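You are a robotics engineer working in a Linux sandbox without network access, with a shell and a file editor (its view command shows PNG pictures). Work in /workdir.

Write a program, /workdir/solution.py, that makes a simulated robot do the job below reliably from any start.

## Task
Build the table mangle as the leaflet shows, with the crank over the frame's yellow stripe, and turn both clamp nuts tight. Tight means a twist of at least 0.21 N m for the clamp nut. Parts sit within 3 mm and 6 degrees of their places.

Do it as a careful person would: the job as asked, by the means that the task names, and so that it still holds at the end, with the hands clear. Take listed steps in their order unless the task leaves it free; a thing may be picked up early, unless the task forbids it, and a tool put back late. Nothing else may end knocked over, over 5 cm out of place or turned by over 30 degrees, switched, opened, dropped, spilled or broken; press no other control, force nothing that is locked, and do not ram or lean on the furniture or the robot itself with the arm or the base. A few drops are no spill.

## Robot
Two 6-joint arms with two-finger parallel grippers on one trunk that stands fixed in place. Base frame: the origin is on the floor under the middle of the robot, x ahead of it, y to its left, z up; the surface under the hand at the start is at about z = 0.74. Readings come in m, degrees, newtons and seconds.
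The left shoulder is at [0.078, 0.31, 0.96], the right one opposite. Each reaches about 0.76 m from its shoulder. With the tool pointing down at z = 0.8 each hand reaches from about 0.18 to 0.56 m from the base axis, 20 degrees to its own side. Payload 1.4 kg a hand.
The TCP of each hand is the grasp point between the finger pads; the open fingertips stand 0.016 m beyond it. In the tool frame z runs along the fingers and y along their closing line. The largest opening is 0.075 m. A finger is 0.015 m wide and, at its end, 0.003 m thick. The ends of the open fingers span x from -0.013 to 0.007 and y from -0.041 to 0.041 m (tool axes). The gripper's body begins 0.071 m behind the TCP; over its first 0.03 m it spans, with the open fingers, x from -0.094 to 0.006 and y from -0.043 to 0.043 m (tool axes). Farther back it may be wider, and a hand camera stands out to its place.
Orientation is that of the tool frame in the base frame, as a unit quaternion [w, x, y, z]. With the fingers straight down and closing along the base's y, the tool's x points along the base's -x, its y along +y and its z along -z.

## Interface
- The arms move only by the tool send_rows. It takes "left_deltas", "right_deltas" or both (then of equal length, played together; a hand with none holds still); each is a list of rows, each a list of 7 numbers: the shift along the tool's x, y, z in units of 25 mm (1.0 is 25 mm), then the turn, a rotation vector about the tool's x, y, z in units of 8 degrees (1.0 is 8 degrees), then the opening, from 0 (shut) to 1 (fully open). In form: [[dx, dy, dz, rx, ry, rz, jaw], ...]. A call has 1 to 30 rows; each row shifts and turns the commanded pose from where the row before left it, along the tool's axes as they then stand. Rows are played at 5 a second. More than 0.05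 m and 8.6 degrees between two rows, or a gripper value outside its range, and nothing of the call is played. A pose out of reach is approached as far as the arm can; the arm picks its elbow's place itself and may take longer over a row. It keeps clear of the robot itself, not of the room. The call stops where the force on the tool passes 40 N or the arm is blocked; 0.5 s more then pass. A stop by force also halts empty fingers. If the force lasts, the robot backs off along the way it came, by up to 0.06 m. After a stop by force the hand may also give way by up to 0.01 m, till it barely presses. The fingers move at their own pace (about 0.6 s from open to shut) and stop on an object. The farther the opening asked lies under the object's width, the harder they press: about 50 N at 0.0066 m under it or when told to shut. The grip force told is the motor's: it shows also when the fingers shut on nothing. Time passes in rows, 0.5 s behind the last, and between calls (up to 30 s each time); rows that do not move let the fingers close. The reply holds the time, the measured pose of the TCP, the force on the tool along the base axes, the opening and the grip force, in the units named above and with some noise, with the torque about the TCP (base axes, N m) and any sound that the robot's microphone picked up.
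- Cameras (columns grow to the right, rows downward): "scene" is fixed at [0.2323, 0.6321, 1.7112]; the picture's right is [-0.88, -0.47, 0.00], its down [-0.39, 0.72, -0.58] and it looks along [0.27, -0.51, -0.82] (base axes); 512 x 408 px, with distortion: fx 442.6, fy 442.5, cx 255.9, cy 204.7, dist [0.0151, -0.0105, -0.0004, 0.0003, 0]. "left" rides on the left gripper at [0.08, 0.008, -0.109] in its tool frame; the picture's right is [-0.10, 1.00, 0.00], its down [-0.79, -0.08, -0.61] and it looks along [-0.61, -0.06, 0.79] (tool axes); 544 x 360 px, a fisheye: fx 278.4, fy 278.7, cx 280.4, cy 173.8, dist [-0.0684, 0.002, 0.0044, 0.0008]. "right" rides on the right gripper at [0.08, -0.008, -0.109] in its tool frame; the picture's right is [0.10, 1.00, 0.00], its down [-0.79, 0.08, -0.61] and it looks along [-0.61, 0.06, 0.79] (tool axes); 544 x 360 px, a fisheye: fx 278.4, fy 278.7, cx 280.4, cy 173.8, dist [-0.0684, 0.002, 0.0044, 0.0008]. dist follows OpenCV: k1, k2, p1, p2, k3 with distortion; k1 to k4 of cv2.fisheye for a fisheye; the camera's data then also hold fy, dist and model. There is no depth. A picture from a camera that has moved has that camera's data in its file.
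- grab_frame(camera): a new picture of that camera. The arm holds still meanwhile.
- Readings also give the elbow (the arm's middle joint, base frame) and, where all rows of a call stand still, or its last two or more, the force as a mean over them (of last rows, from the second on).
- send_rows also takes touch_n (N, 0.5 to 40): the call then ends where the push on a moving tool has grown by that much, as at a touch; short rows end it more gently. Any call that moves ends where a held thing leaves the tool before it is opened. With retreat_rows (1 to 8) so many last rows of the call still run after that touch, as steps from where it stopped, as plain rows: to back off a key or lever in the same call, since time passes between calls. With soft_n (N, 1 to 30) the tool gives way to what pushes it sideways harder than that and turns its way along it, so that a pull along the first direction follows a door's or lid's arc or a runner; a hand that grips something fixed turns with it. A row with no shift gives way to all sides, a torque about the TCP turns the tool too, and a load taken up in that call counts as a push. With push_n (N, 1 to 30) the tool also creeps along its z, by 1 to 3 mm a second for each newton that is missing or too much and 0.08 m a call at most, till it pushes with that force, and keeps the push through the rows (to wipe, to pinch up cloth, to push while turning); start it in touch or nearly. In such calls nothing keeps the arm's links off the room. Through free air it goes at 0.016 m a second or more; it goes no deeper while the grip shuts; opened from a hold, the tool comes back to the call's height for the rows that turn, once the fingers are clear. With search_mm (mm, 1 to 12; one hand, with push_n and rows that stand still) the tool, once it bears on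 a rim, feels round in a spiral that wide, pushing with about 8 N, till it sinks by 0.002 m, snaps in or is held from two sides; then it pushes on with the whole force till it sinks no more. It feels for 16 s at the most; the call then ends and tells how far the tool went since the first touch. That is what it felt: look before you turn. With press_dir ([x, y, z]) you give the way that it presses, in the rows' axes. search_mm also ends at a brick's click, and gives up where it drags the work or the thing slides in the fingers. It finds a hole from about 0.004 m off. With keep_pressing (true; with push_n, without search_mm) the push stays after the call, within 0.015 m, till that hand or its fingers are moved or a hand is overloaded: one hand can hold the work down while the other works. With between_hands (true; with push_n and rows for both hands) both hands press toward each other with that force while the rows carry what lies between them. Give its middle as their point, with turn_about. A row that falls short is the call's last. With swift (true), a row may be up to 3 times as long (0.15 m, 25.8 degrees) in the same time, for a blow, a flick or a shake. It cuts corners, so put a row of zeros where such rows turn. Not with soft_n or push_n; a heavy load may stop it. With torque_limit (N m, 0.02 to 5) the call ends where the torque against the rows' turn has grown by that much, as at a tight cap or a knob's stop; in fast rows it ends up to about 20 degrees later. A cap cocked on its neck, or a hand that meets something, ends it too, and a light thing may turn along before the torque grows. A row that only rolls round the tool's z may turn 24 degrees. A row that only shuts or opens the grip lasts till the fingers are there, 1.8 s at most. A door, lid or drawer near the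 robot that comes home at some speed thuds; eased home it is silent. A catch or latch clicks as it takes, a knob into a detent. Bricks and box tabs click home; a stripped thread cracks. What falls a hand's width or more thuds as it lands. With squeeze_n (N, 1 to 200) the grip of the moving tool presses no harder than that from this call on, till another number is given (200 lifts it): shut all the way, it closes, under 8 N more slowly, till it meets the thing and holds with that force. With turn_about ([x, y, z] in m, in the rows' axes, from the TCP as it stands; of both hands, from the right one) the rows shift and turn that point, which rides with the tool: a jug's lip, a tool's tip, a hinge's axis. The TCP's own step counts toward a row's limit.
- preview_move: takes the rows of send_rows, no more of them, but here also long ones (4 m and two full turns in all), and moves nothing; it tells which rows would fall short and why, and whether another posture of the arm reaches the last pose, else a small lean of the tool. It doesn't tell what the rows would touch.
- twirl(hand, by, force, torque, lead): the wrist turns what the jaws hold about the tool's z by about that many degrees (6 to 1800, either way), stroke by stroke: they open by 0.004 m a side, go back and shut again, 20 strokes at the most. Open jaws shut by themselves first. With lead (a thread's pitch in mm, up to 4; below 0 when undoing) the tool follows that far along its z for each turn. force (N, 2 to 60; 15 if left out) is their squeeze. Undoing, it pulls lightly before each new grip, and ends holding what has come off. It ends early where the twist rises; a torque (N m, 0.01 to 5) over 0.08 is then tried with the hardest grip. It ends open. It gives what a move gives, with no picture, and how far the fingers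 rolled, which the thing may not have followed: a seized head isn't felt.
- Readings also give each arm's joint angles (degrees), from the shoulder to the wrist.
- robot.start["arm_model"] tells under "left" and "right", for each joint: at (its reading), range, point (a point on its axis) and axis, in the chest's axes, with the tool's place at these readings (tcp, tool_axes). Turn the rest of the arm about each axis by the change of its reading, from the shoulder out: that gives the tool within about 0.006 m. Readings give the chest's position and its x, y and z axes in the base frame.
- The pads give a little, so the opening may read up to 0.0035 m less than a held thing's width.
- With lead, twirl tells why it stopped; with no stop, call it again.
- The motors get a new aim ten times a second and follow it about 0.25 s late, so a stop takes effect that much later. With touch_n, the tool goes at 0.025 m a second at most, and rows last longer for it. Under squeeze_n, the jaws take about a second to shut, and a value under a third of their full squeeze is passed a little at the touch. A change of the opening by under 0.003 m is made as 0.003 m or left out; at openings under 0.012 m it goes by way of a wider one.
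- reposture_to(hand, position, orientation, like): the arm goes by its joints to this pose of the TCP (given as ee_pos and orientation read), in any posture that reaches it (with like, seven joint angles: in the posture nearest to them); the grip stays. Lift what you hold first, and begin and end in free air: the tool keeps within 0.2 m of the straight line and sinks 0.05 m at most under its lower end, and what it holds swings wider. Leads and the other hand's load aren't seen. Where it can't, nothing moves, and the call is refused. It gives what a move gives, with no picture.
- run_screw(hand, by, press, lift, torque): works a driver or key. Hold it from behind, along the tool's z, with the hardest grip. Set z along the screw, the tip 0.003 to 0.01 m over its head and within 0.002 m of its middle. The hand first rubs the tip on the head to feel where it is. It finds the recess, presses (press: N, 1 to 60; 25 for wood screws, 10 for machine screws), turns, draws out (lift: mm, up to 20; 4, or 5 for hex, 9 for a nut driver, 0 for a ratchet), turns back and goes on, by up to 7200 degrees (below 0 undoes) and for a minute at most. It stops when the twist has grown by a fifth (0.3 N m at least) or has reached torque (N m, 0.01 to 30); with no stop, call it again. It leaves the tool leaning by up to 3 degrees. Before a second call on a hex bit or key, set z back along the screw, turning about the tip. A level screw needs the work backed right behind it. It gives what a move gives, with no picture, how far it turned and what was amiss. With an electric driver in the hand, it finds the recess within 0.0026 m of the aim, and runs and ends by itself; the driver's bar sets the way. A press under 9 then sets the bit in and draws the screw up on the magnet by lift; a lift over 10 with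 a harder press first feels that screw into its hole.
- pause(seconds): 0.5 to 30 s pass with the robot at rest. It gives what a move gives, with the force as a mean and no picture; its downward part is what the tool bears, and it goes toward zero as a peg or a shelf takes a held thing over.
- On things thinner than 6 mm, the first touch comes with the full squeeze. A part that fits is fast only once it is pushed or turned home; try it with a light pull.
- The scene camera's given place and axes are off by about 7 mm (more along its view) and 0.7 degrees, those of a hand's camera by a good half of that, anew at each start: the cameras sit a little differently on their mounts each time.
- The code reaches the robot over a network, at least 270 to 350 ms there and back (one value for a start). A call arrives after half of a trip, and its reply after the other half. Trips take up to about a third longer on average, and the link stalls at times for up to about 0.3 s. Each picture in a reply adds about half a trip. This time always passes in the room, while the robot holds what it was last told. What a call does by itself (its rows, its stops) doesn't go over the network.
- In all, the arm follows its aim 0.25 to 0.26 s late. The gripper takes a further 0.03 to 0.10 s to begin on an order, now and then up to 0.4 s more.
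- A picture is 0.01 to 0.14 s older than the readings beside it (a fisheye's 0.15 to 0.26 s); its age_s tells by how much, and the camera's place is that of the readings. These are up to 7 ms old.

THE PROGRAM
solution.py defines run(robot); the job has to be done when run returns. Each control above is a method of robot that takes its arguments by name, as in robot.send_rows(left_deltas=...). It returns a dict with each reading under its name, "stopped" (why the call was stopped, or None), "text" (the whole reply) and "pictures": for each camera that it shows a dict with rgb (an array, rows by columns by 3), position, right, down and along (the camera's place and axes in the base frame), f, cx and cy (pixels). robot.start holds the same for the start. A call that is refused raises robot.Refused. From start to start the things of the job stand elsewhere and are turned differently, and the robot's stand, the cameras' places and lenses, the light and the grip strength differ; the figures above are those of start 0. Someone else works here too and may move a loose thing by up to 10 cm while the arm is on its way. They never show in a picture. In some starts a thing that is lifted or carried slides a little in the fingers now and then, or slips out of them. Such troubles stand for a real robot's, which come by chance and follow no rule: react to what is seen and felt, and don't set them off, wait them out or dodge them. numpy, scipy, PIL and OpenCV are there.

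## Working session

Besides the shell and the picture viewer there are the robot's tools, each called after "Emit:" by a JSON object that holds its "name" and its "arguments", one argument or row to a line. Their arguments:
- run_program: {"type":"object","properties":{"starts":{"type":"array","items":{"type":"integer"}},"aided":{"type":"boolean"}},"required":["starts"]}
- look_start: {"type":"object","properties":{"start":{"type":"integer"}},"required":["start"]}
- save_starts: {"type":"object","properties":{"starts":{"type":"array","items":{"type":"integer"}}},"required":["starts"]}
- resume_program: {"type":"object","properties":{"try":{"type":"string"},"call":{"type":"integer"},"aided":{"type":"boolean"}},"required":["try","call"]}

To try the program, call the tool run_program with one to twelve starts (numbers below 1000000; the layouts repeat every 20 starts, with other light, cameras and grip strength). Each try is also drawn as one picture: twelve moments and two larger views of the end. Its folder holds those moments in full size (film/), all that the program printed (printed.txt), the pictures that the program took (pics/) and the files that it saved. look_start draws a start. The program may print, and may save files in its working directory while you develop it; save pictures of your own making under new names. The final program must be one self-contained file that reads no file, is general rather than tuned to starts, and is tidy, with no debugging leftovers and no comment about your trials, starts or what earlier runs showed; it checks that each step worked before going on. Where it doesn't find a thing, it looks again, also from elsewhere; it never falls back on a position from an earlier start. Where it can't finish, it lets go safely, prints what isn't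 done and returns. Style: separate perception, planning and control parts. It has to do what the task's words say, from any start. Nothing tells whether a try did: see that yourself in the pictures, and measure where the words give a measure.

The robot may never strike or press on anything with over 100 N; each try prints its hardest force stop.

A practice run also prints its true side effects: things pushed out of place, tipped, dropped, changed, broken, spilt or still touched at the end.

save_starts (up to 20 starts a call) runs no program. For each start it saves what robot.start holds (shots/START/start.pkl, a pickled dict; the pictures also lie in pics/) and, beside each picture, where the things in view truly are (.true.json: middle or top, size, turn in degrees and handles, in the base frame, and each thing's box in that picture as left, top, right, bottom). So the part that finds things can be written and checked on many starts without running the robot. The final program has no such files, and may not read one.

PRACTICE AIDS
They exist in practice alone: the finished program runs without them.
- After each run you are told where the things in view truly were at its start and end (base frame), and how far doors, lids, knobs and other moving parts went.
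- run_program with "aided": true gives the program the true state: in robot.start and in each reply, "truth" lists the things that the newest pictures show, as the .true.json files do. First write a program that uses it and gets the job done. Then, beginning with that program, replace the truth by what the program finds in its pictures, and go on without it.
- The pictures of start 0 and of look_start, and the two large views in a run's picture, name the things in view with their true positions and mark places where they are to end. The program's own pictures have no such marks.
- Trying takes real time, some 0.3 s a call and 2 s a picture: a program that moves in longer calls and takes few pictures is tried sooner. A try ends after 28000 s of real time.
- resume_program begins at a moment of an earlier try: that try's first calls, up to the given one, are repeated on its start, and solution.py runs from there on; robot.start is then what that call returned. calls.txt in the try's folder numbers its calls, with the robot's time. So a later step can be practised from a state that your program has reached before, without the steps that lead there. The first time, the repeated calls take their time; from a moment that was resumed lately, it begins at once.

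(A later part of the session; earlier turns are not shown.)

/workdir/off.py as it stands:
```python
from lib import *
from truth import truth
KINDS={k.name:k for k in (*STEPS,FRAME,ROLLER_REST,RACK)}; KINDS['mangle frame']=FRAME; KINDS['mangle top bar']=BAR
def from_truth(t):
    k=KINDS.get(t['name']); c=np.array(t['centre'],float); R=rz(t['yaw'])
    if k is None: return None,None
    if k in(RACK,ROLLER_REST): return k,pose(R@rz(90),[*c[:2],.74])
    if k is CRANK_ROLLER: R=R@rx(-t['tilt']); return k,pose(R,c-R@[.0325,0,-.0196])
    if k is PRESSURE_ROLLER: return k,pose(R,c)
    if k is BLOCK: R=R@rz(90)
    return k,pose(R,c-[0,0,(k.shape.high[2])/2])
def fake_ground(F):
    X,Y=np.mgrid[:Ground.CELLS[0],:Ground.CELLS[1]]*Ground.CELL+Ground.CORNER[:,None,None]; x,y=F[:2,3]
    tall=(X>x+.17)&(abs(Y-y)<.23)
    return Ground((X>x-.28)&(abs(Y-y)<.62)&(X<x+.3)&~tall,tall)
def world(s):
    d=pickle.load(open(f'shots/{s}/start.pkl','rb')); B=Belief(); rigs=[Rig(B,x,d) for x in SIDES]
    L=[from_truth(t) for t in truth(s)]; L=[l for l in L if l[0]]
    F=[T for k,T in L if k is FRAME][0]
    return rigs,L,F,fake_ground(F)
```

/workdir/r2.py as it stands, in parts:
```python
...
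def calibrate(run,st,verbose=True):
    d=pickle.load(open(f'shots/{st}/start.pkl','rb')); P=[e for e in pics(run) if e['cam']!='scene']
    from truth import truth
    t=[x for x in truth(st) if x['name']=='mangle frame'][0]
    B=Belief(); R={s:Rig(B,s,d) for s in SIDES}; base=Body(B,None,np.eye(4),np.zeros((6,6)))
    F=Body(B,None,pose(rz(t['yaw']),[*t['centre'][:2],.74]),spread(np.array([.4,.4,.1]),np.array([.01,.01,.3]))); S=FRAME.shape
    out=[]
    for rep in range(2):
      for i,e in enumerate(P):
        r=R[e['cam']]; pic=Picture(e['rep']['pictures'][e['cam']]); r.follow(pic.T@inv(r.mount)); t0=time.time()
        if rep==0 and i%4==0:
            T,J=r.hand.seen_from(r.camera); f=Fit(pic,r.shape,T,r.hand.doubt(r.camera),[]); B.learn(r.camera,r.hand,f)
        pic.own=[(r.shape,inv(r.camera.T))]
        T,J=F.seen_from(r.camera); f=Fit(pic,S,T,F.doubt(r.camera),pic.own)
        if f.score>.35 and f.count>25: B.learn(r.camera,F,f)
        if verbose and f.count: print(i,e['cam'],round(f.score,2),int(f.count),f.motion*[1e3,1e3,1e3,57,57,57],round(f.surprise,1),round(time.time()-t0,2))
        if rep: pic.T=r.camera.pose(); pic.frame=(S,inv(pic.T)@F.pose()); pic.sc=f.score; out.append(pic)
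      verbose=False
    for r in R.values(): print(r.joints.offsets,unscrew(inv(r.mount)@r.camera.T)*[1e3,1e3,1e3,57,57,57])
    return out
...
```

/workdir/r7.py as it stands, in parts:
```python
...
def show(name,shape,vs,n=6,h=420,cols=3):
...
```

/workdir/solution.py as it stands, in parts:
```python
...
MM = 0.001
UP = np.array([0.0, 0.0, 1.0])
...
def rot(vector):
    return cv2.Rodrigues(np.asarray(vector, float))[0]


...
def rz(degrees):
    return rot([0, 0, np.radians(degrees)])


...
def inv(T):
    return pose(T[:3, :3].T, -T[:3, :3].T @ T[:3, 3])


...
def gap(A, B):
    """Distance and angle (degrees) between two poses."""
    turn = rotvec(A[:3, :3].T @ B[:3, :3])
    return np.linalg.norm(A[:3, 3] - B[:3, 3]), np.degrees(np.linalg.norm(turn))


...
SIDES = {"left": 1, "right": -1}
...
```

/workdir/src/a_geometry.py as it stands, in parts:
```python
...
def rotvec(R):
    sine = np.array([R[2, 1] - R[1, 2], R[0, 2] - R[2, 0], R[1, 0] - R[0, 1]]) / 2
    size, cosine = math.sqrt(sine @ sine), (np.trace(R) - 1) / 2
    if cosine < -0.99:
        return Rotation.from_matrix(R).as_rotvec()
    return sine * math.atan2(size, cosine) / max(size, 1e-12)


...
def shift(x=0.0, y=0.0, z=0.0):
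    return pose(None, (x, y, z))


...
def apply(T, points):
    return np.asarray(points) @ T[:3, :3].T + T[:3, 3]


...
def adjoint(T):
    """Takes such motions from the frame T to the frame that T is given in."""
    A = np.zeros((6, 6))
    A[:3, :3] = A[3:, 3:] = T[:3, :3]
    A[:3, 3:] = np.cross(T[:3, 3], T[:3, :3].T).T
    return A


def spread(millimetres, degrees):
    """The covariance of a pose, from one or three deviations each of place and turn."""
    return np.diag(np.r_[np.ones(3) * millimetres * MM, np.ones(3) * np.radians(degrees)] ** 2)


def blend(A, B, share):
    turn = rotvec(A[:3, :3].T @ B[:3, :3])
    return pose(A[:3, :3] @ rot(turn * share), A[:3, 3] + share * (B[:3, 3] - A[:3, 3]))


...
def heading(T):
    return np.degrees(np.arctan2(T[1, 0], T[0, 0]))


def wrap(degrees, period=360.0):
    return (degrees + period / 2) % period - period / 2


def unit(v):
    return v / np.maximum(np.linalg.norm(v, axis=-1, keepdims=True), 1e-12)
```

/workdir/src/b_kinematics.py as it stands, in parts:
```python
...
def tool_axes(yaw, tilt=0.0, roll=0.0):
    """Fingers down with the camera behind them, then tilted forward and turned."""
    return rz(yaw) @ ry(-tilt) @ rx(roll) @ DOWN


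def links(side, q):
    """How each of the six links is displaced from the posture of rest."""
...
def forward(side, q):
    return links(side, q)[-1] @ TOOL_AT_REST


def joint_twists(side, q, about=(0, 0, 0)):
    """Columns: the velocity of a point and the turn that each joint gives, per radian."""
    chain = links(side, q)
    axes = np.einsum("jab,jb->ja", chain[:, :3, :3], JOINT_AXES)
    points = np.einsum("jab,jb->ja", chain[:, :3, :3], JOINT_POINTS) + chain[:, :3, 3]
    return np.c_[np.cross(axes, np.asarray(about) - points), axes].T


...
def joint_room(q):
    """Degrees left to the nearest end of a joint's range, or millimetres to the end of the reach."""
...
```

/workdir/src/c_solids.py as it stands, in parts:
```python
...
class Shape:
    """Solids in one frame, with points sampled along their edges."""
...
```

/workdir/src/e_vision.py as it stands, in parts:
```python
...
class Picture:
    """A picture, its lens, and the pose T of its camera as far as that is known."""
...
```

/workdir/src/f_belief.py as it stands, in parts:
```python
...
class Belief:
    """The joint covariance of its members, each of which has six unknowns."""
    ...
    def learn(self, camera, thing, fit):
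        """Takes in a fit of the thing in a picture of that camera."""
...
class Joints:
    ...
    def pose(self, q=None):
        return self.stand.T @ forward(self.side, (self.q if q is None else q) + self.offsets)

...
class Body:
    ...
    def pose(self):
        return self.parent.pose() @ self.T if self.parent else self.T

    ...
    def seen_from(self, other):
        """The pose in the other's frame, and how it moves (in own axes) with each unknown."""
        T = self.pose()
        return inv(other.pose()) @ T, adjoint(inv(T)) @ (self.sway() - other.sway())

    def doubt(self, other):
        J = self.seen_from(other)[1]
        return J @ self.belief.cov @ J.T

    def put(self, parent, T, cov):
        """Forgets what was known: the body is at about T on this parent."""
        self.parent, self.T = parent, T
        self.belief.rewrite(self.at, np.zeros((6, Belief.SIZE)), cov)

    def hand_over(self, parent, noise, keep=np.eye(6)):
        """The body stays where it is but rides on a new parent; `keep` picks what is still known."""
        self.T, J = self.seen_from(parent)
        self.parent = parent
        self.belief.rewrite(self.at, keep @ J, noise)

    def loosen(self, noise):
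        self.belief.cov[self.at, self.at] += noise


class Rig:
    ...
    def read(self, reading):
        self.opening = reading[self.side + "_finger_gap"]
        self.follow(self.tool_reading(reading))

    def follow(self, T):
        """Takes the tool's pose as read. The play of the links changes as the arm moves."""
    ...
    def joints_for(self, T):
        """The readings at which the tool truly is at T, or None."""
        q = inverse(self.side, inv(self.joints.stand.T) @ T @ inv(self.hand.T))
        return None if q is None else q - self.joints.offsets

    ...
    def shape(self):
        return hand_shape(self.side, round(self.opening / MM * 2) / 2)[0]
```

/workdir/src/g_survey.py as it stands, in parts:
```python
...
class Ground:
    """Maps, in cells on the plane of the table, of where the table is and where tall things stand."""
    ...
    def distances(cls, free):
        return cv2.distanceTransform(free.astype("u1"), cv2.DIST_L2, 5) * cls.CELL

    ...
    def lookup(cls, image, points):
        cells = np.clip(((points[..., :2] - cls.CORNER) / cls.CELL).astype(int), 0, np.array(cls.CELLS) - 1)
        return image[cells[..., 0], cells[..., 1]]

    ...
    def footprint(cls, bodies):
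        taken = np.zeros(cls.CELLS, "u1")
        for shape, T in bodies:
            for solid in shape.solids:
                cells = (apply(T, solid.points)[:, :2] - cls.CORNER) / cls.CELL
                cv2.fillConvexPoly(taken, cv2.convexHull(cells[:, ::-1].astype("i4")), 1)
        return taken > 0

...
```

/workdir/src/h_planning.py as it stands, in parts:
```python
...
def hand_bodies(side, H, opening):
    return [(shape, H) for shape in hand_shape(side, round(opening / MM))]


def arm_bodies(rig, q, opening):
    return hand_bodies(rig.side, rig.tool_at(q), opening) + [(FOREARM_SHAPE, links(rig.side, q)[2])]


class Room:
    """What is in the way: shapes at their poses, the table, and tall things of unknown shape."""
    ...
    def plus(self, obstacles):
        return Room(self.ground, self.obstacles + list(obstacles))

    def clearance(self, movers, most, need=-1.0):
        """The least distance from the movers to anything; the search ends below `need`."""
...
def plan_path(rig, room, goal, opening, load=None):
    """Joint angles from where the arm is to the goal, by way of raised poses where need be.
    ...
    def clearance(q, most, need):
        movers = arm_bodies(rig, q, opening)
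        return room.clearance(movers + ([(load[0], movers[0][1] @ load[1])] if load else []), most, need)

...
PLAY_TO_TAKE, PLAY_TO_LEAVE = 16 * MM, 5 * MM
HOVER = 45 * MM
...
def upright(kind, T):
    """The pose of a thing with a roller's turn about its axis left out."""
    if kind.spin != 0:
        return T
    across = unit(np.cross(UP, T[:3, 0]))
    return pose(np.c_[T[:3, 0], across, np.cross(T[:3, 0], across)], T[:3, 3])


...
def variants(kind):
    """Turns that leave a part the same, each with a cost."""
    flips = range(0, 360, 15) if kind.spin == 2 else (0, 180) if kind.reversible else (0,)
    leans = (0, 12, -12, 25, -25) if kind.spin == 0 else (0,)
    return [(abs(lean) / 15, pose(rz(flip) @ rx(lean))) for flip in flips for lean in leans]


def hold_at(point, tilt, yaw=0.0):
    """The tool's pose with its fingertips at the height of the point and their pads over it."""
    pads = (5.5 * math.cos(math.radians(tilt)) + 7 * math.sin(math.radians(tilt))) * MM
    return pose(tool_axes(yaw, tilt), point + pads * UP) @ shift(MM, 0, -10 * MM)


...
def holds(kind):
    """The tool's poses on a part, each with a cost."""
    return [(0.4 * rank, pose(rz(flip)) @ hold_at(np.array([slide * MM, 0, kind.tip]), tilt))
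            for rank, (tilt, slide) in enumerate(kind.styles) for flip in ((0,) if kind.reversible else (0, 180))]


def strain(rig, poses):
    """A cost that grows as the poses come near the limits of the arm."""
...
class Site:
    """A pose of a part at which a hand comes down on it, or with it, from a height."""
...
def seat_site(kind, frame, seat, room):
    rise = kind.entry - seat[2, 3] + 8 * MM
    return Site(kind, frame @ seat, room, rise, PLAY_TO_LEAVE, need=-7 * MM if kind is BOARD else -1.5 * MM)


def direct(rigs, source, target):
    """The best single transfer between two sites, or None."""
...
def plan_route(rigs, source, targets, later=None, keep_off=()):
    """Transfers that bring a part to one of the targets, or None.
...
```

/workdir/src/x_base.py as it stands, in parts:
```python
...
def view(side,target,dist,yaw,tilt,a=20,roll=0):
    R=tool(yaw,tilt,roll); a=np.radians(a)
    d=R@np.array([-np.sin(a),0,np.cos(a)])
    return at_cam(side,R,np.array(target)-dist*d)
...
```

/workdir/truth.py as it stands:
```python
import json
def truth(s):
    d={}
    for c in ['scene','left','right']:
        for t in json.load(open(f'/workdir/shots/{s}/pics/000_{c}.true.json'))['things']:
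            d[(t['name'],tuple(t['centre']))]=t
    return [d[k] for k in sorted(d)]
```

```bash
cd /workdir; cat >> src/h_planning.py <<'E'
# ======================================================================================
# Planning: sliding the frame to where both arms reach all of it
# ======================================================================================

Pull = collections.namedtuple("Pull", "grips poses")
FRAME_RIM = FRAME.shape.probes[FRAME.shape.probes[:, 2] < 3 * MM][::3]
CRANK_ROOM = Shape([box((133, 185), (-60, 60), (15, 140), "bulk")], spacing=8)
WING_PLAY = 42 * MM


def slide(start, end):
    distance, angle = gap(start, end)
    return [blend(start, end, share) for share in np.linspace(0, 1, int(distance / 0.02 + angle / 6) + 2)]


def awkwardness(F):
    """How hard the seats are to reach with the frame there; under 4 all are easy."""
    x, y = F[:2, 3]
    return (max(x - 0.39, 0) / 0.025) ** 2 + (y / 0.04) ** 2 + (wrap(heading(F) - 90, 180) / 9) ** 2


def wing_grips(rig, poses, room):
    """For each end of the frame the best grip on a wing that this arm can keep through the poses."""
    grips = {}
    for (end, side), tilt in itertools.product(QUARTERS, (45, 35, 55)):
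        G = hold_at(np.array([end * 110, side * 58, 62]) * MM, tilt, -90 * side)
        raised = [shift(z=HOVER) @ F @ G for F in (poses[0], poses[-1])]
        cost = strain(rig, raised + [F @ G for F in poses]) + abs(tilt - 45) / 20
        if cost < grips.get(end, (math.inf,))[0]:
            movers = [body for F in poses[::2] for body in hand_bodies(rig.side, F @ G, WING_PLAY)]
            if room.clearance(movers, 0.011, 0.01) >= 0.01:
                grips[end] = (cost, G)
    return grips


def plan_pulls(rigs, F, room):
    """Pulls, by both hands or by one, that bring the frame to the best free place."""
    spare = room.ground.spare(room.obstacles)
    clear = Ground.distances(~Ground.footprint(room.obstacles))

    def fits(poses, need):
        rims = [apply(T, FRAME_RIM) for T in poses]
        need = min(need, Ground.lookup(spare, rims[0]).min())
        return all(Ground.lookup(spare, rim).min() >= need for rim in rims[1:])

    def rating(T):
        distance, angle = gap(F, T)
        crowded = max(0, 0.03 - Ground.lookup(clear, apply(T, np.vstack([FRAME_RIM, CRANK_ROOM.probes]))).min())
        return awkwardness(T) + 8 * distance + angle / 40 + (crowded / 0.018) ** 2

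    def two_handed(poses):
        left, right = (wing_grips(rig, poses, room) for rig in rigs)
        pairs = [(left[end], right[-end]) for end in left if -end in right]
        pair = min(pairs, key=lambda pair: pair[0][0] + pair[1][0], default=None)
        return pair and Pull({rig: G for rig, (_, G) in zip(rigs, pair)}, poses)

    def pivots(start):
        """One hand on a wing turns the frame about its far foot."""
        for rig, angle in itertools.product(rigs, (45, -45, 25, -25, 12, -12)):
            for end, (_, G) in wing_grips(rig, [start], room).items():
                foot = shift(*-0.145 * unit(G[:2, 3]))
                poses = [start @ foot @ pose(rz(a)) @ inv(foot) for a in np.linspace(0, angle, 8)]
                if strain(rig, [shift(z=HOVER) @ T @ G for T in poses]) < math.inf and fits(poses, 0.012):
                    yield Pull({rig: G}, poses)

    square = 90 + 180 * round((heading(F) - 90) / 180)
    goals = [pose(rz(square + turn), (x, y, TABLE)) for x in np.arange(0.38, 0.6, 0.01)
             for y in np.arange(-0.15, 0.151, 0.015) for turn in (0, 7, -7, 14, -14)]
    goals = sorted((T for T in goals if Ground.lookup(spare, apply(T, FRAME_RIM)).min() >= 0.012), key=rating)
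    goals = [T for T in goals[:150] if rating(T) < rating(F) - 1]
    pulls = []
    while goals and len(pulls) < 4:
        start = pulls[-1].poses[-1] if pulls else F
        open_goals = (T for T in goals if rating(T) < rating(goals[0]) + 3 and fits(slide(start, T), 0.012))
        for goal in itertools.islice(open_goals, 4):
            pull = two_handed(slide(start, goal))
            if pull:
                return pulls + [pull]
        pull = min(pivots(start), default=None,
                   key=lambda pull: np.linalg.norm(apply(pull.poses[-1], FRAME_RIM) - apply(goals[0], FRAME_RIM)))
        if not pull:
            break
        pulls.append(pull)
    return pulls


E
cat >> src/f_belief.py <<'E'
class Thing(Body):
    """A thing of the job. It rides on the base, on a hand, or on the frame once it is fitted."""

    def __init__(self, belief, kind, T, cov):
        super().__init__(belief, None, T, cov)
        self.kind, self.seat, self.lost = kind, None, False

    @property
    def body(self):
        return self.kind.shape, self.pose()


def lying(kind, T, millimetres, degrees):
    """The covariance of a thing's pose where it lies on something level."""
    tilt = 0.3 * degrees if kind is BAR else 0.02 if kind is FRAME else 0.3
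    cov = spread(np.array([millimetres, millimetres, 0.1 if kind is FRAME else 0.4 if kind.small else 1.5]),
                 np.array([tilt, tilt, degrees]))
    if kind is CRANK_ROLLER:
        cov[3:, 3:] += np.outer(T[:3, 0], T[:3, 0]) * np.radians(degrees) ** 2
    return in_own_axes(kind, T[:3, :3].T, cov)


def in_own_axes(kind, R, cov):
    """Turns a covariance by R, and leaves out a turn that doesn't show."""
    A = adjoint(pose(R))
    if kind.spin is not None and kind is not CRANK_ROLLER:
        A[3 + kind.spin] = 0
    return A @ cov @ A.T


E
cat > src/i_control.py <<'E'
# ======================================================================================
# Control: soft joints with friction, driven through rows
# ======================================================================================

STIFFNESS = np.array([75, 75, 75, 9.5, 9.5, 9.5])
DEAD_BAND = np.array([0.35, 0.55, 0.55, 0.4, 0.4, 0.4])
DITHER = DEAD_BAND * [1, 1, -1, 1, -1, 1]
FULL_OPENING = 0.075


class Setback(Exception):
    """Something didn't go as planned; the step is tried again from what is known now."""


class Arm(Rig):
    """An arm with the joint angles that it was last ordered to, and what it holds."""

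    def __init__(self, belief, side, reading):
        super().__init__(belief, side, reading)
        self.order, self.jaw, self.held = self.joints.q.copy(), self.opening, None

    def order_for(self, q, force=(0, 0, 0), bearing=1.0):
        """The order under which the arm stands at q, bears its load and exerts the force."""
        H = forward(self.side, q)
        torque = joint_twists(self.side, q, H[:3, 3])[:3].T @ force
        if self.held:
            middle = (H @ self.held.T)[:3, 3]
            torque += joint_twists(self.side, q, middle)[2] * self.held.kind.weight * bearing
        return q + np.degrees(torque / STIFFNESS)

    def aim(self, H):
        q = self.joints_for(H)
        if joint_room(q) < 0.5:
            raise Setback("a pose is out of reach")
        return q

    def line(self, H, step, start=None):
        """Joint angles along the straight line to a pose."""
        start = self.hand.pose() if start is None else start
        distance, angle = gap(start, H)
        shares = np.linspace(0, 1, int((distance + 4 * MM * angle) / step) + 2)[1:]
        return [self.aim(blend(start, H, share)) for share in shares]

    def rows(self, orders):
        poses = [forward(self.side, q) for q in (self.order, *orders)]
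        steps = [inv(a) @ b for a, b in zip(poses, poses[1:])]
        return [[*map(float, np.r_[T[:3, 3] / 0.025, np.degrees(rotvec(T[:3, :3])) / 8,
                                   np.clip(self.jaw / FULL_OPENING, 0, 1)])] for T in steps]

    def in_steps(self, orders):
        """The orders, with more between those that lie too far apart for one row."""
        fine = []
        for a, b in zip([self.order, *orders], orders):
            distance, angle = gap(forward(self.side, a), forward(self.side, b))
            fine += list(np.linspace(a, b, int(max(distance / 0.044, angle / 7.8)) + 2)[1:])
        return fine


def paced(side, path):
    """Joint angles, one for each row, that start and end a path gently."""
    fine = np.vstack([np.linspace(a, b, 12, endpoint=False) for a, b in zip(path, path[1:])] + [path[-1]])
    poses = [forward(side, q) for q in fine]
    rows = np.cumsum([0] + [max(*np.divide(gap(a, b), (0.03, 5.5)), 1e-6) for a, b in zip(poses, poses[1:])])
    time = np.linspace(0, 1, int(rows[-1]) + 3)[1:]
    along = rows[-1] * (time - 0.35 * np.sin(2 * np.pi * time) / (2 * np.pi))
    return list(np.array([np.interp(along, rows, angles) for angles in fine.T]).T)


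def dithered(orders, size=1.5):
    """A fine tremble keeps the joints from sticking."""
    return [q + DITHER * a * (-1) ** n for n, (q, a) in enumerate(zip(orders, np.ones(len(orders)) * size))]


def fading(q, rows=14, size=2.6):
    return dithered([q] * rows, np.linspace(size, 0.8, rows)) + [q]


class Drive:
    """Sends orders to the arms and keeps their readings."""

    def __init__(self, robot, arms):
        self.robot, self.arms, self.reply = robot, arms, robot.start

    def play(self, orders, **options):
        """Plays lists of orders of equal length, one for each moving arm. Returns why it stopped."""
        if len(orders) == 1:
            orders = {arm: arm.in_steps(qs) for arm, qs in orders.items()}
        for first in range(0, len(next(iter(orders.values()))), 30):
            batch = {arm: qs[first:first + 30] for arm, qs in orders.items()}
            self.reply = self.robot.send_rows(**{arm.side + "_deltas": arm.rows(qs) for arm, qs in batch.items()},
                                              **options)
            for arm in self.arms:
                arm.read(self.reply)
            for arm, qs in batch.items():
                arm.order = arm.order_for(arm.joints.q) if self.reply["stopped"] else qs[-1]
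            if self.reply["stopped"]:
                return self.reply["stopped"]
        return None

    def move(self, arm, qs, settle=False):
        """Moves through free air. Where the arm comes to rest also shows what its order truly is."""
        orders = [arm.order_for(q) for q in qs]
        stopped = self.play({arm: orders + (fading(orders[-1]) if settle else [])})
        if stopped:
            raise Setback(f"the {arm.side} arm was stopped: {stopped}")
        lead = arm.order - arm.order_for(arm.joints.q)
        arm.order = arm.order - (0.75 * lead if settle else lead - np.clip(lead, -1.5 * DEAD_BAND, 1.5 * DEAD_BAND))

    def align(self, arm, H, points, tolerance, tries=5):
        """Brings the tool to H, till these points of it lie within the tolerance of their places."""
        for _ in range(tries):
            miss = (apply(arm.hand.pose(), points) - apply(H, points)) * [1, 1, 0.6]
            if np.linalg.norm(miss, axis=1).max() < tolerance:
                return
            self.move(arm, arm.line(H, 0.008), settle=True)

    def set_jaws(self, openings, **options):
        for arm, opening in openings.items():
            arm.jaw = opening
        self.play({arm: [arm.order] * 3 for arm in openings}, **options)

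    def relax(self, *arms):
        """Takes the strain off arms that grip something which stands by itself."""
        self.play({arm: list(np.linspace(arm.order, arm.order_for(arm.joints.q, bearing=0), 6)[1:]) for arm in arms})


E
cat > src/g2_sight.py <<'E'
# ======================================================================================
# Perception: keeping track of the things
# ======================================================================================

class Sight:
    """Takes pictures and keeps the belief about the arms and the things up to date."""

    def __init__(self, robot, belief, rigs):
        self.robot, self.belief, self.rigs = robot, belief, rigs
        self.things, self.frame, self.ground = [], None, None

    def add(self, kind, T, cov):
        self.things.append(Thing(self.belief, kind, T, cov))
        return self.things[-1]

    def look(self, rig, fingers=False):
        """A new picture from a hand, set right by the frame where that is in view."""
        picture = Picture(self.robot.grab_frame(camera=rig.side)["pictures"][rig.side])
        rig.follow(picture.T @ inv(rig.mount))
        picture.rig = rig
        if fingers:
            fit = Fit(picture, rig.shape, inv(rig.camera.T), rig.hand.doubt(rig.camera), [])
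            if fit.score > 0.45:
                self.belief.learn(rig.camera, rig.hand, fit)
        picture.own = [(rig.shape, inv(rig.camera.T))]
        if self.frame:
            self.spot(picture, self.frame, least=60)
        picture.T = rig.camera.pose()
        return picture

    def others(self, picture, thing):
        """What else the picture shows, with poses in its camera."""
        C = inv(picture.rig.camera.pose())
        return picture.own + [(rig.shape, C @ rig.hand.pose()) for rig in self.rigs if rig is not picture.rig] + [
            (other.kind.shape, C @ other.pose()) for other in self.things if other is not thing and not other.lost]

    def spot(self, picture, thing, wider=None, least=12):
        """Fits a thing where it is believed to be, else with the wider covariance; learns from it."""
        camera, others = picture.rig.camera, self.others(picture, thing)
        fits = []
        for extra in (np.zeros((6, 6)), wider)[:1 if wider is None else 2]:
            fit = Fit(picture, thing.kind.shape, thing.seen_from(camera)[0], thing.doubt(camera) + extra, others)
            if fit.count >= least and fit.score > 0.35 and fit.surprise < 5.5:
                fits.append((fit.score - 0.06 * extra.any() - 0.02 * fit.surprise, fit, extra))
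                if fit.score > 0.55 and fit.surprise < 3.5:
                    break
        if fits:
            _, fit, extra = max(fits, key=lambda entry: entry[0])
            thing.loosen(extra)
            self.belief.learn(camera, thing, fit)
        return bool(fits)


E
mv src/g_survey.py src/g1_ground.py; sed -i 's/\[a-w\]_\*/[a-w]*_*/' lib.py
cat > src/j_job.py <<'E'
# ======================================================================================
# The job
# ======================================================================================

# Where the left camera looks from, and its tool's yaw and tilt; the right one mirrors them.
SURVEY_VIEWS = [((0.22, 0.30, 1.12), -35, -5), ((0.27, 0.12, 1.11), -10, 0), ((0.33, 0.24, 1.11), -85, -10),
                ((0.44, 0.38, 1.07), -70, 10), ((0.26, 0.30, 1.10), 45, -5), ((0.20, 0.38, 1.12), 0, -10)]


def seated(kind, T, seat):
    """The pose at the seat that is nearest to T among those that are as good as the seat itself."""
    if kind.spin is None:
        ways = [seat @ turn for _, turn in variants(kind)]
        return min(ways, key=lambda way: gap(way, T)[1])
    have, want = T[:3, kind.spin], seat[:3, kind.spin]
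    if kind.reversible and have @ want < 0:
        want = -want
    swing = np.cross(have, want)
    return pose(rot(unit(swing) * math.atan2(np.linalg.norm(swing), have @ want)) @ T[:3, :3], seat[:3, 3])


def ends_of(kind):
    return np.array([[kind.ends, 0, 0], [-kind.ends, 0, 0]])


class Job:
    def __init__(self, robot):
        belief = Belief()
        self.arms = [Arm(belief, side, robot.start) for side in SIDES]
        self.drive, self.sight = Drive(robot, self.arms), Sight(robot, belief, self.arms)

    # ---- what is where ----------------------------------------------------------------

    @property
    def frame(self):
        return self.sight.frame

    def parts(self, *kinds):
        return [thing for thing in self.sight.things if thing.kind in kinds]

    def room(self, *without):
        return Room(self.sight.ground,
                    [thing.body for thing in self.sight.things if thing not in without and not thing.lost])

    def seat_room(self, kind, F):
        """The frame at F with the parts that go in before this kind."""
        before = STEPS[:STEPS.index(kind)]
        return Room(self.sight.ground, [(FRAME.shape, F)] + [(k.shape, F @ seat) for k in before for seat in k.seats])

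    def share_out_seats(self, F):
        for kind in STEPS:
            parts = sorted(self.parts(kind), key=lambda part: part.pose()[1, 3])
            for part, seat in zip(parts, sorted(kind.seats, key=lambda seat: (F @ seat)[1, 3] - 0.5 * (F @ seat)[0, 3])):
                part.seat = seat

    # ---- moving about -----------------------------------------------------------------

    def other(self, arm):
        return self.arms[1 - self.arms.index(arm)]

    def travel(self, arm, H, settle=False):
        """Goes to a pose round whatever is in the way."""
        goal, other = arm.aim(H), self.other(arm)
        for _ in range(2):
            room = self.room(arm.held).plus(arm_bodies(other, other.joints.q, other.opening) +
                                            [(UPPER_ARM_SHAPE, links(other.side, other.joints.q)[1])])
            load = arm.held and (arm.held.kind.shape, arm.held.T)
            path = plan_path(arm, room, goal, max(arm.opening, arm.jaw), load)
            if path:
                return self.drive.move(arm, paced(arm.side, path), settle)
            if not self.withdraw(other):
                break
        raise Setback(f"no way for the {arm.side} arm")

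    def withdraw(self, arm):
        """Takes an idle arm out of the way. Returns whether it had to move."""
        rest = pose(tool_axes(0, 0), (0.27, 0.4 * SIDES[arm.side], 1.02))
        away = gap(arm.hand.pose(), rest)[0] > 0.08 and not arm.held
        if away:
            self.travel(arm, rest)
        return away

    def rise(self, arm, height):
        self.drive.move(arm, arm.line(shift(z=height) @ arm.hand.pose(), 0.012))

    # ---- taking and leaving parts -----------------------------------------------------

    def take(self, arm, part, planned):
        kind, before = part.kind, part.pose()
        hold = inv(upright(kind, before)) @ planned
        self.withdraw(self.other(arm))
        arm.jaw = kind.width + PLAY_TO_TAKE
        self.travel(arm, shift(z=HOVER) @ planned, settle=True)
        if not self.sight.spot(self.sight.look(arm), part, lying(kind, before, 6, 6)):
            part.lost = True
            raise Setback(f"a {kind.name} isn't where it was")
        H = upright(kind, part.pose()) @ hold
        if np.any(np.greater(gap(H, planned), (0.008, 10))):
            raise Setback(f"a {kind.name} has moved")
        self.drive.move(arm, arm.line(H, 0.006, shift(z=HOVER) @ H), settle=True)
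        self.drive.align(arm, H, np.zeros((1, 3)), 1.3 * MM, tries=2)
        if gap(arm.hand.pose(), H)[0] > 4 * MM:
            raise Setback(f"the fingers didn't get round a {kind.name}")
        self.drive.set_jaws({arm: 0.0}, squeeze_n=kind.squeeze)
        if abs(arm.opening - kind.width + MM) > 4 * MM:
            raise Setback(f"the fingers didn't close on a {kind.name}")
        part.hand_over(arm.hand, np.zeros((6, 6)))
        part.T[1, 3] = 0
        part.loosen(self.grip_doubt(part, 0.6, 1.5))
        arm.held = part
        self.rise(arm, HOVER)

    @staticmethod
    def grip_doubt(part, millimetres, degrees):
        return in_own_axes(part.kind, part.T[:3, :3].T, spread(millimetres, degrees))

    def check_held(self, arm, watcher=None):
        """Sees how the part sits in the fingers."""
        part = arm.held
        part.loosen(self.grip_doubt(part, 0.25, 0.3))
        if arm.opening < part.kind.width - 6 * MM:
            raise Setback(f"a {part.kind.name} slipped out")
        if not self.sight.spot(self.sight.look(watcher or arm), part, self.grip_doubt(part, 4, 7)) and not watcher:
            raise Setback(f"a {part.kind.name} isn't seen in the fingers")

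    def let_go(self, arm, parent, rise):
        part = arm.held
        self.drive.relax(arm)
        arm.held = None
        self.drive.set_jaws({arm: part.kind.width + PLAY_TO_LEAVE})
        T = part.pose()
        part.put(parent, inv(parent.pose()) @ T if parent else T,
                 in_own_axes(part.kind, np.eye(3), spread(1.5, np.array([2, 1, 1]) if part.kind.ends > 0.05 else 2.5)))
        self.rise(arm, rise)

    def set_down(self, arm, transfer):
        """Leaves the part on the table."""
        part, spot = arm.held, transfer.site.T
        self.travel(arm, shift(z=HOVER) @ transfer.leave)
        self.check_held(arm)
        T = seated(part.kind, transfer.leave @ part.T, spot)
        T[2, 3] += TABLE - apply(T, part.kind.shape.corners)[:, 2].min()
        self.lower(arm, T @ inv(part.T), 0.004)
        self.let_go(arm, None, HOVER)
        T = seated(part.kind, part.pose(), pose(rz(heading(part.pose())), (*part.pose()[:2, 3], spot[2, 3])))
        part.put(None, T, lying(part.kind, T, 2, 3))
        part.lost = not self.sight.spot(self.sight.look(arm), part, lying(part.kind, T, 6, 8))

    def lower(self, arm, H, step):
        """Goes straight down to H, and a little further so that the part bears lightly."""
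        height = arm.hand.pose()[2, 3] - H[2, 3]
        qs = arm.line(shift(z=-3 * MM) @ H, step, shift(z=height) @ H)
        bearing = np.clip(np.arange(len(qs))[::-1] / 3, 0, 1)
        orders = [arm.order_for(q, bearing=share) for q, share in zip(qs, bearing)]
        stopped = self.drive.play({arm: dithered(orders) + fading(orders[-1], 8, 2.0)})
        if stopped:
            raise Setback(f"the {arm.side} arm was stopped: {stopped}")

    def offset_from_seat(self, part):
        """How far each end of the part is from its place: sideways and upward."""
        T = inv(self.frame.pose()) @ part.pose()
        miss = apply(T, ends_of(part.kind)) - apply(seated(part.kind, T, part.seat), ends_of(part.kind))
        return np.linalg.norm(miss[:, :2], axis=1).max(), miss[:, 2].max()

    def bring_over(self, arm, transfer):
        """Lines the part up just above where it goes in. Returns the tool's pose with it seated."""
        part, kind = arm.held, arm.held.kind
        entry = kind.entry - part.seat[2, 3]
        for _ in range(3):
            self.check_held(arm)
            H = seated(kind, transfer.leave @ part.T, self.frame.pose() @ part.seat) @ inv(part.T)
            sideways, height = self.offset_from_seat(part)
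            if sideways < 0.8 * MM and height < entry + 6 * MM:
                break
            self.drive.align(arm, shift(z=entry + 3.5 * MM) @ H, apply(part.T, ends_of(kind)), 0.7 * MM)
        return H

    def insert(self, arm, transfer):
        """Lowers the part into its seat, and tries again if it catches."""
        part, kind = arm.held, arm.held.kind
        above = shift(z=transfer.site.rise) @ transfer.leave
        self.travel(arm, above, settle=True)
        for _ in range(5):
            self.lower(arm, self.bring_over(arm, transfer), 0.002)
            self.frame.loosen(lying(FRAME, self.frame.T, 0.2, 0.05))
            self.check_held(arm)
            sideways, height = self.offset_from_seat(part)
            if sideways < 2.8 * MM and height < 2.5 * MM:
                self.let_go(arm, self.frame, transfer.site.rise + 0.015)
                self.sight.spot(self.sight.look(arm), part)
                return
            self.rise(arm, above[2, 3] - arm.hand.pose()[2, 3])
        raise Setback(f"a {kind.name} doesn't go in")

    # ---- the frame --------------------------------------------------------------------

    def pull(self, pull):
        """Slides the frame by its wings."""
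        arms = list(pull.grips)
        for arm in self.arms:
            self.withdraw(arm)
        for arm, G in pull.grips.items():
            arm.jaw = WING_PLAY
            self.travel(arm, shift(z=HOVER) @ self.frame.pose() @ G, settle=True)
            self.sight.look(arm)
            self.drive.move(arm, arm.line(self.frame.pose() @ G, 0.008), settle=True)
        self.drive.set_jaws({arm: 0.0 for arm in arms}, squeeze_n=200)
        if all(abs(arm.opening - 0.012) < 4 * MM for arm in arms):
            self.haul(pull)
        self.drive.set_jaws({arm: WING_PLAY for arm in arms})
        for arm in arms:
            self.rise(arm, HOVER)
        for arm in arms:
            picture = self.sight.look(arm)
            self.sight.spot(picture, self.frame, lying(FRAME, self.frame.T, 12, 6))

    def haul(self, pull):
        grips = {arm: inv(self.frame.pose()) @ arm.hand.pose() for arm in pull.grips}
        poses = [T for a, b in zip(pull.poses, pull.poses[1:]) for T in (blend(a, b, 0.5), b)]
        for force in (8, 11, 14, 18):
            orders = {}
            for arm, G in grips.items():
                ahead = unit((poses[-1] @ G)[:3, 3] - arm.hand.pose()[:3, 3])
                qs = [arm.order_for(arm.aim(F @ G), force * ahead + 4 * UP) for F in poses]
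                orders[arm] = list(np.linspace(arm.order, qs[0], 8)[1:]) + qs
            stopped = self.drive.play(orders)
            behind = max(gap(arm.hand.pose(), poses[-1] @ G)[0] for arm, G in grips.items())
            poses = poses[-1:]
            if stopped or behind < 0.008:
                break
        self.drive.relax(*grips)
        hands = np.array([arm.hand.pose()[:3, 3] - (poses[-1] @ G)[:3, 3] for arm, G in grips.items()])
        T = shift(*hands.mean(0)[:2]) @ poses[-1]
        self.frame.put(None, T, lying(FRAME, T, 6, 3 if len(grips) > 1 else 8))

    def carry(self, part, transfer):
        self.take(transfer.rig, part, transfer.take)
        self.set_down(transfer.rig, transfer)

    def clear_the_way(self, pulls):
        """Puts each small part where the frame won't pass and from where it can go straight in."""
        F = pulls[-1].poses[-1] if pulls else self.frame.pose()
        swept = [(FRAME.shape, T) for pull in pulls for T in pull.poses] + [(CRANK_ROOM, F)]
        spare = Ground.distances(~Ground.footprint(swept))
        self.share_out_seats(F)
        for part in sorted(self.parts(BLOCK, SPRING, NUT), key=lambda part: part.pose()[0, 3]):
            kind, later = part.kind, self.room(part).plus([(FRAME.shape, F), (CRANK_ROOM, F)])
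            seat = seat_site(kind, F, part.seat, self.seat_room(kind, F))
            straight = direct(self.arms, Site(kind, part.pose(), later), seat)
            if straight and straight.cost < 8 and Ground.lookup(spare, part.pose()[:2, 3]) > kind.shape.radius + 0.01:
                continue
            route = plan_route(self.arms, Site(kind, part.pose(), self.room(part)), [seat], later, swept)
            if not route:
                raise Setback(f"no place for a {kind.name}")
            for transfer in route[:-1]:
                self.carry(part, transfer)

    def place_frame(self):
        for _ in range(6):
            pulls = plan_pulls(self.arms, self.frame.pose(), self.room(self.frame, *self.parts(BLOCK, SPRING, NUT)))
            self.clear_the_way(pulls)
            if not pulls:
                return
            self.pull(pulls[0])

    # ---- the steps --------------------------------------------------------------------

    def fit_part(self, part):
        kind = part.kind
        for _ in range(4):
            seat = seat_site(kind, self.frame.pose(), part.seat, self.seat_room(kind, self.frame.pose()))
            route = plan_route(self.arms, Site(kind, part.pose(), self.room(part)), [seat])
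            if not route:
                raise Setback(f"no way to bring a {kind.name}")
            if len(route) == 1:
                self.take(route[0].rig, part, route[0].take)
                return self.insert(route[0].rig, route[0])
            self.carry(part, route[0])

    def build(self):
        self.place_frame()
        for kind in STEPS:
            for part in self.parts(kind):
                self.fit_part(part)


E
cat > p2.py <<'E'
from off import *
import sys
class R: pass
class Off(Job):
    def __init__(s,st):
        r=R(); r.start=pickle.load(open(f'shots/{st}/start.pkl','rb')); super().__init__(r); s.log=[]
        for k,T in (from_truth(t) for t in truth(st)):
            if k: t=s.sight.add(k,T,np.zeros((6,6))); s.sight.frame=t if k is FRAME else s.sight.frame
        s.sight.ground=fake_ground(s.frame.T)
        def move(arm,qs,settle=False): arm.joints.q=qs[-1]; arm.opening=arm.jaw; s.rows+=len(qs)
        s.drive.move=move; s.rows=0
    def take(s,arm,part,H):
        s.withdraw(s.other(arm)); arm.jaw=part.kind.width+PLAY_TO_TAKE; s.travel(arm,shift(z=HOVER)@H); part.put(arm.hand,inv(H)@part.pose(),0); arm.held=part; arm.jaw=arm.opening=part.kind.width
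        s.log.append(arm.side[0]+':'+part.kind.name.split()[-1 if 'roller' not in part.kind.name else 0][:4]+f'{np.degrees(np.arccos(-H[2,2])):.0f}')
    def set_down(s,arm,t):
        s.travel(arm,shift(z=HOVER)@t.leave); p=arm.held; p.put(None,t.leave@p.T,0); arm.held=None; s.log[-1]+='>T'
    def insert(s,arm,t):
        s.travel(arm,shift(z=t.site.rise)@t.leave); p=arm.held; p.put(None,t.leave@p.T,0); arm.held=None; s.log[-1]+=f'({t.cost:.0f})'
    def pull(s,p):
        for arm in s.arms: s.withdraw(arm)
        for arm,G in p.grips.items(): arm.jaw=WING_PLAY; s.travel(arm,shift(z=HOVER)@s.frame.pose()@G)
        s.frame.T=p.poses[-1]
        for arm,G in p.grips.items(): arm.joints.q=arm.aim(shift(z=HOVER)@s.frame.pose()@G)
        s.log.append(f'PULL{len(p.grips)}{s.frame.T[:2,3]}{heading(s.frame.T):.0f}')
for st in map(int,sys.argv[1:]):
    j=Off(st); t0=time.time()
    try: j.build(); res='ok'
    except Setback as e: res='FAIL '+str(e)
    print(st,res,f'{time.time()-t0:.0f}s',j.rows,' '.join(j.log),flush=True)
E
export OMP_NUM_THREADS=1; (python p2.py 0 1 2 3 4 5 6 7 8 9 > v/o1.txt 2>&1 &  python p2.py 10 11 12 13 14 15 16 17 18 19 > v/o2.txt 2>&1; wait); cat v/o1.txt v/o2.txt
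```

```text
Traceback (most recent call last):
  File "/workdir/p2.py", line 27, in <module>
    try: j.build(); res='ok'
         ~~~~~~~^^
  File "/workdir/src/j_job.py", line 284, in build
    self.fit_part(part)
    ~~~~~~~~~~~~~^^^^^^
  File "/workdir/src/j_job.py", line 276, in fit_part
    self.take(route[0].rig, part, route[0].take)
    ~~~~~~~~~^^^^^^^^^^^^^^^^^^^^^^^^^^^^^^^^^^^
  File "/workdir/p2.py", line 13, in take
    s.withdraw(s.other(arm)); arm.jaw=part.kind.width+PLAY_TO_TAKE; s.travel(arm,shift(z=HOVER)@H); part.put(arm.hand,inv(H)@part.pose(),0); arm.held=part; arm.jaw=arm.opening=part.kind.width
    ~~~~~~~~~~^^^^^^^^^^^^^^
  File "/workdir/src/j_job.py", line 80, in withdraw
    self.travel(arm, rest)
    ~~~~~~~~~~~^^^^^^^^^^^
  File "/workdir/src/j_job.py", line 71, in travel
    if not self.withdraw(other):
           ~~~~~~~~~~~~~^^^^^^^
  File "/workdir/src/j_job.py", line 80, in withdraw
    self.travel(arm, rest)
    ~~~~~~~~~~~^^^^^^^^^^^
  File "/workdir/src/j_job.py", line 71, in travel
    if not self.withdraw(other):
           ~~~~~~~~~~~~~^^^^^^^
  File "/workdir/src/j_job.py", line 80, in withdraw
    self.travel(arm, rest)
    ~~~~~~~~~~~^^^^^^^^^^^
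  File "/workdir/src/j_job.py", line 71, in travel
    if not self.withdraw(other):
           ~~~~~~~~~~~~~^^^^^^^
  File "/workdir/src/j_job.py", line 80, in withdraw
    self.travel(arm, rest)
    ~~~~~~~~~~~^^^^^^^^^^^
  File "/workdir/src/j_job.py", line 71, in travel
    if not self.withdraw(other):
           ~~~~~~~~~~~~~^^^^^^^
  File "/workdir/src/j_job.py", line 80, in withdraw
    self.travel(arm, rest)
    ~~~~~~~~~~~^^^^^^^^^^^
  File "/workdir/src/j_job.py", line 71, in travel
    if not self.withdraw(other):
           ~~~~~~~~~~~~~^^^^^^^
  File "/workdir/src/j_job.py", line 80, in withdraw
    self.travel(arm, rest)
    ~~~~~~~~~~~^^^^^^^^^^^
  File "/workdir/src/j_job.py", line 71, in travel
    if not self.withdraw(other):
           ~~~~~~~~~~~~~^^^^^^^
  File "/workdir/src/j_job.py", line 80, in withdraw
    self.travel(arm, rest)
    ~~~~~~~~~~~^^^^^^^^^^^
  File "/workdir/src/j_job.py", line 71, in travel
    if not self.withdraw(other):
           ~~~~~~~~~~~~~^^^^^^^
  File "/workdir/src/j_job.py", line 80, in withdraw
    self.travel(arm, rest)
    ~~~~~~~~~~~^^^^^^^^^^^
  File "/workdir/src/j_job.py", line 71, in travel
    if not self.withdraw(other):
           ~~~~~~~~~~~~~^^^^^^^
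  File "/workdir/src/j_job.py", line 80, in withdraw
    self.travel(arm, rest)
    ~~~~~~~~~~~^^^^^^^^^^^
  File "/workdir/src/j_job.py", line 71, in travel
    if not self.withdraw(other):
           ~~~~~~~~~~~~~^^^^^^^
  File "/workdir/src/j_job.py", line 80, in withdraw
    self.travel(arm, rest)
    ~~~~~~~~~~~^^^^^^^^^^^
  File "/workdir/src/j_job.py", line 71, in travel
    if not self.withdraw(other):
           ~~~~~~~~~~~~~^^^^^^^
  File "/workdir/src/j_job.py", line 80, in withdraw
    self.travel(arm, rest)
    ~~~~~~~~~~~^^^^^^^^^^^
  File "/workdir/src/j_job.py", line 71, in travel
    if not self.withdraw(other):
           ~~~~~~~~~~~~~^^^^^^^
  File "/workdir/src/j_job.py", line 80, in withdraw
    self.travel(arm, rest)
    ~~~~~~~~~~~^^^^^^^^^^^
  File "/workdir/src/j_job.py", line 71, in travel
    if not self.withdraw(other):
           ~~~~~~~~~~~~~^^^^^^^
  File "/workdir/src/j_job.py", line 80, in withdraw
    self.travel(arm, rest)
    ~~~~~~~~~~~^^^^^^^^^^^
  File "/workdir/src/j_job.py", line 71, in travel
    if not self.withdraw(other):
           ~~~~~~~~~~~~~^^^^^^^
  File "/workdir/src/j_job.py", line 80, in withdraw
    self.travel(arm, rest)
    ~~~~~~~~~~~^^^^^^^^^^^
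  File "/workdir/src/j_job.py", line 71, in travel
    if not self.withdraw(other):
           ~~~~~~~~~~~~~^^^^^^^
  File "/workdir/src/j_job.py", line 80, in withdraw
    self.travel(arm, rest)
    ~~~~~~~~~~~^^^^^^^^^^^
  File "/workdir/src/j_job.py", line 71, in travel
    if not self.withdraw(other):
           ~~~~~~~~~~~~~^^^^^^^
  File "/workdir/src/j_job.py", line 80, in withdraw
    self.travel(arm, rest)
    ~~~~~~~~~~~^^^^^^^^^^^
  File "/workdir/src/j_job.py", line 71, in travel
    if not self.withdraw(other):
           ~~~~~~~~~~~~~^^^^^^^
  File "/workdir/src/j_job.py", line 80, in withdraw
    self.travel(arm, rest)
    ~~~~~~~~~~~^^^^^^^^^^^
  File "/workdir/src/j_job.py", line 71, in travel
    if not self.withdraw(other):
           ~~~~~~~~~~~~~^^^^^^^
  File "/workdir/src/j_job.py", line 80, in withdraw
    self.travel(arm, rest)
    ~~~~~~~~~~~^^^^^^^^^^^
  File "/workdir/src/j_job.py", line 71, in travel
    if not self.withdraw(other):
           ~~~~~~~~~~~~~^^^^^^^
  File "/workdir/src/j_job.py", line 80, in withdraw
    self.travel(arm, rest)
    ~~~~~~~~~~~^^^^^^^^^^^
  File "/workdir/src/j_job.py", line 71, in travel
    if not self.withdraw(other):
           ~~~~~~~~~~~~~^^^^^^^
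  File "/workdir/src/j_job.py", line 80, in withdraw
    self.travel(arm, rest)
    ~~~~~~~~~~~^^^^^^^^^^^
  File "/workdir/src/j_job.py", line 71, in travel
    if not self.withdraw(other):
           ~~~~~~~~~~~~~^^^^^^^
  File "/workdir/src/j_job.py", line 80, in withdraw
    self.travel(arm, rest)
    ~~~~~~~~~~~^^^^^^^^^^^
  File "/workdir/src/j_job.py", line 71, in travel
    if not self.withdraw(other):
           ~~~~~~~~~~~~~^^^^^^^
  File "/workdir/src/j_job.py", line 80, in withdraw
    self.travel(arm, rest)
    ~~~~~~~~~~~^^^^^^^^^^^
  File "/workdir/src/j_job.py", line 71, in travel
    if not self.withdraw(other):
           ~~~~~~~~~~~~~^^^^^^^
  File "/workdir/src/j_job.py", line 80, in withdraw
    self.travel(arm, rest)
    ~~~~~~~~~~~^^^^^^^^^^^
  File "/workdir/src/j_job.py", line 71, in travel
    if not self.withdraw(other):
           ~~~~~~~~~~~~~^^^^^^^
  File "/workdir/src/j_job.py", line 80, in withdraw
    self.travel(arm, rest)
    ~~~~~~~~~~~^^^^^^^^^^^
  File "/workdir/src/j_job.py", line 71, in travel
    if not self.withdraw(other):
           ~~~~~~~~~~~~~^^^^^^^
  File "/workdir/src/j_job.py", line 80, in withdraw
    self.travel(arm, rest)
    ~~~~~~~~~~~^^^^^^^^^^^
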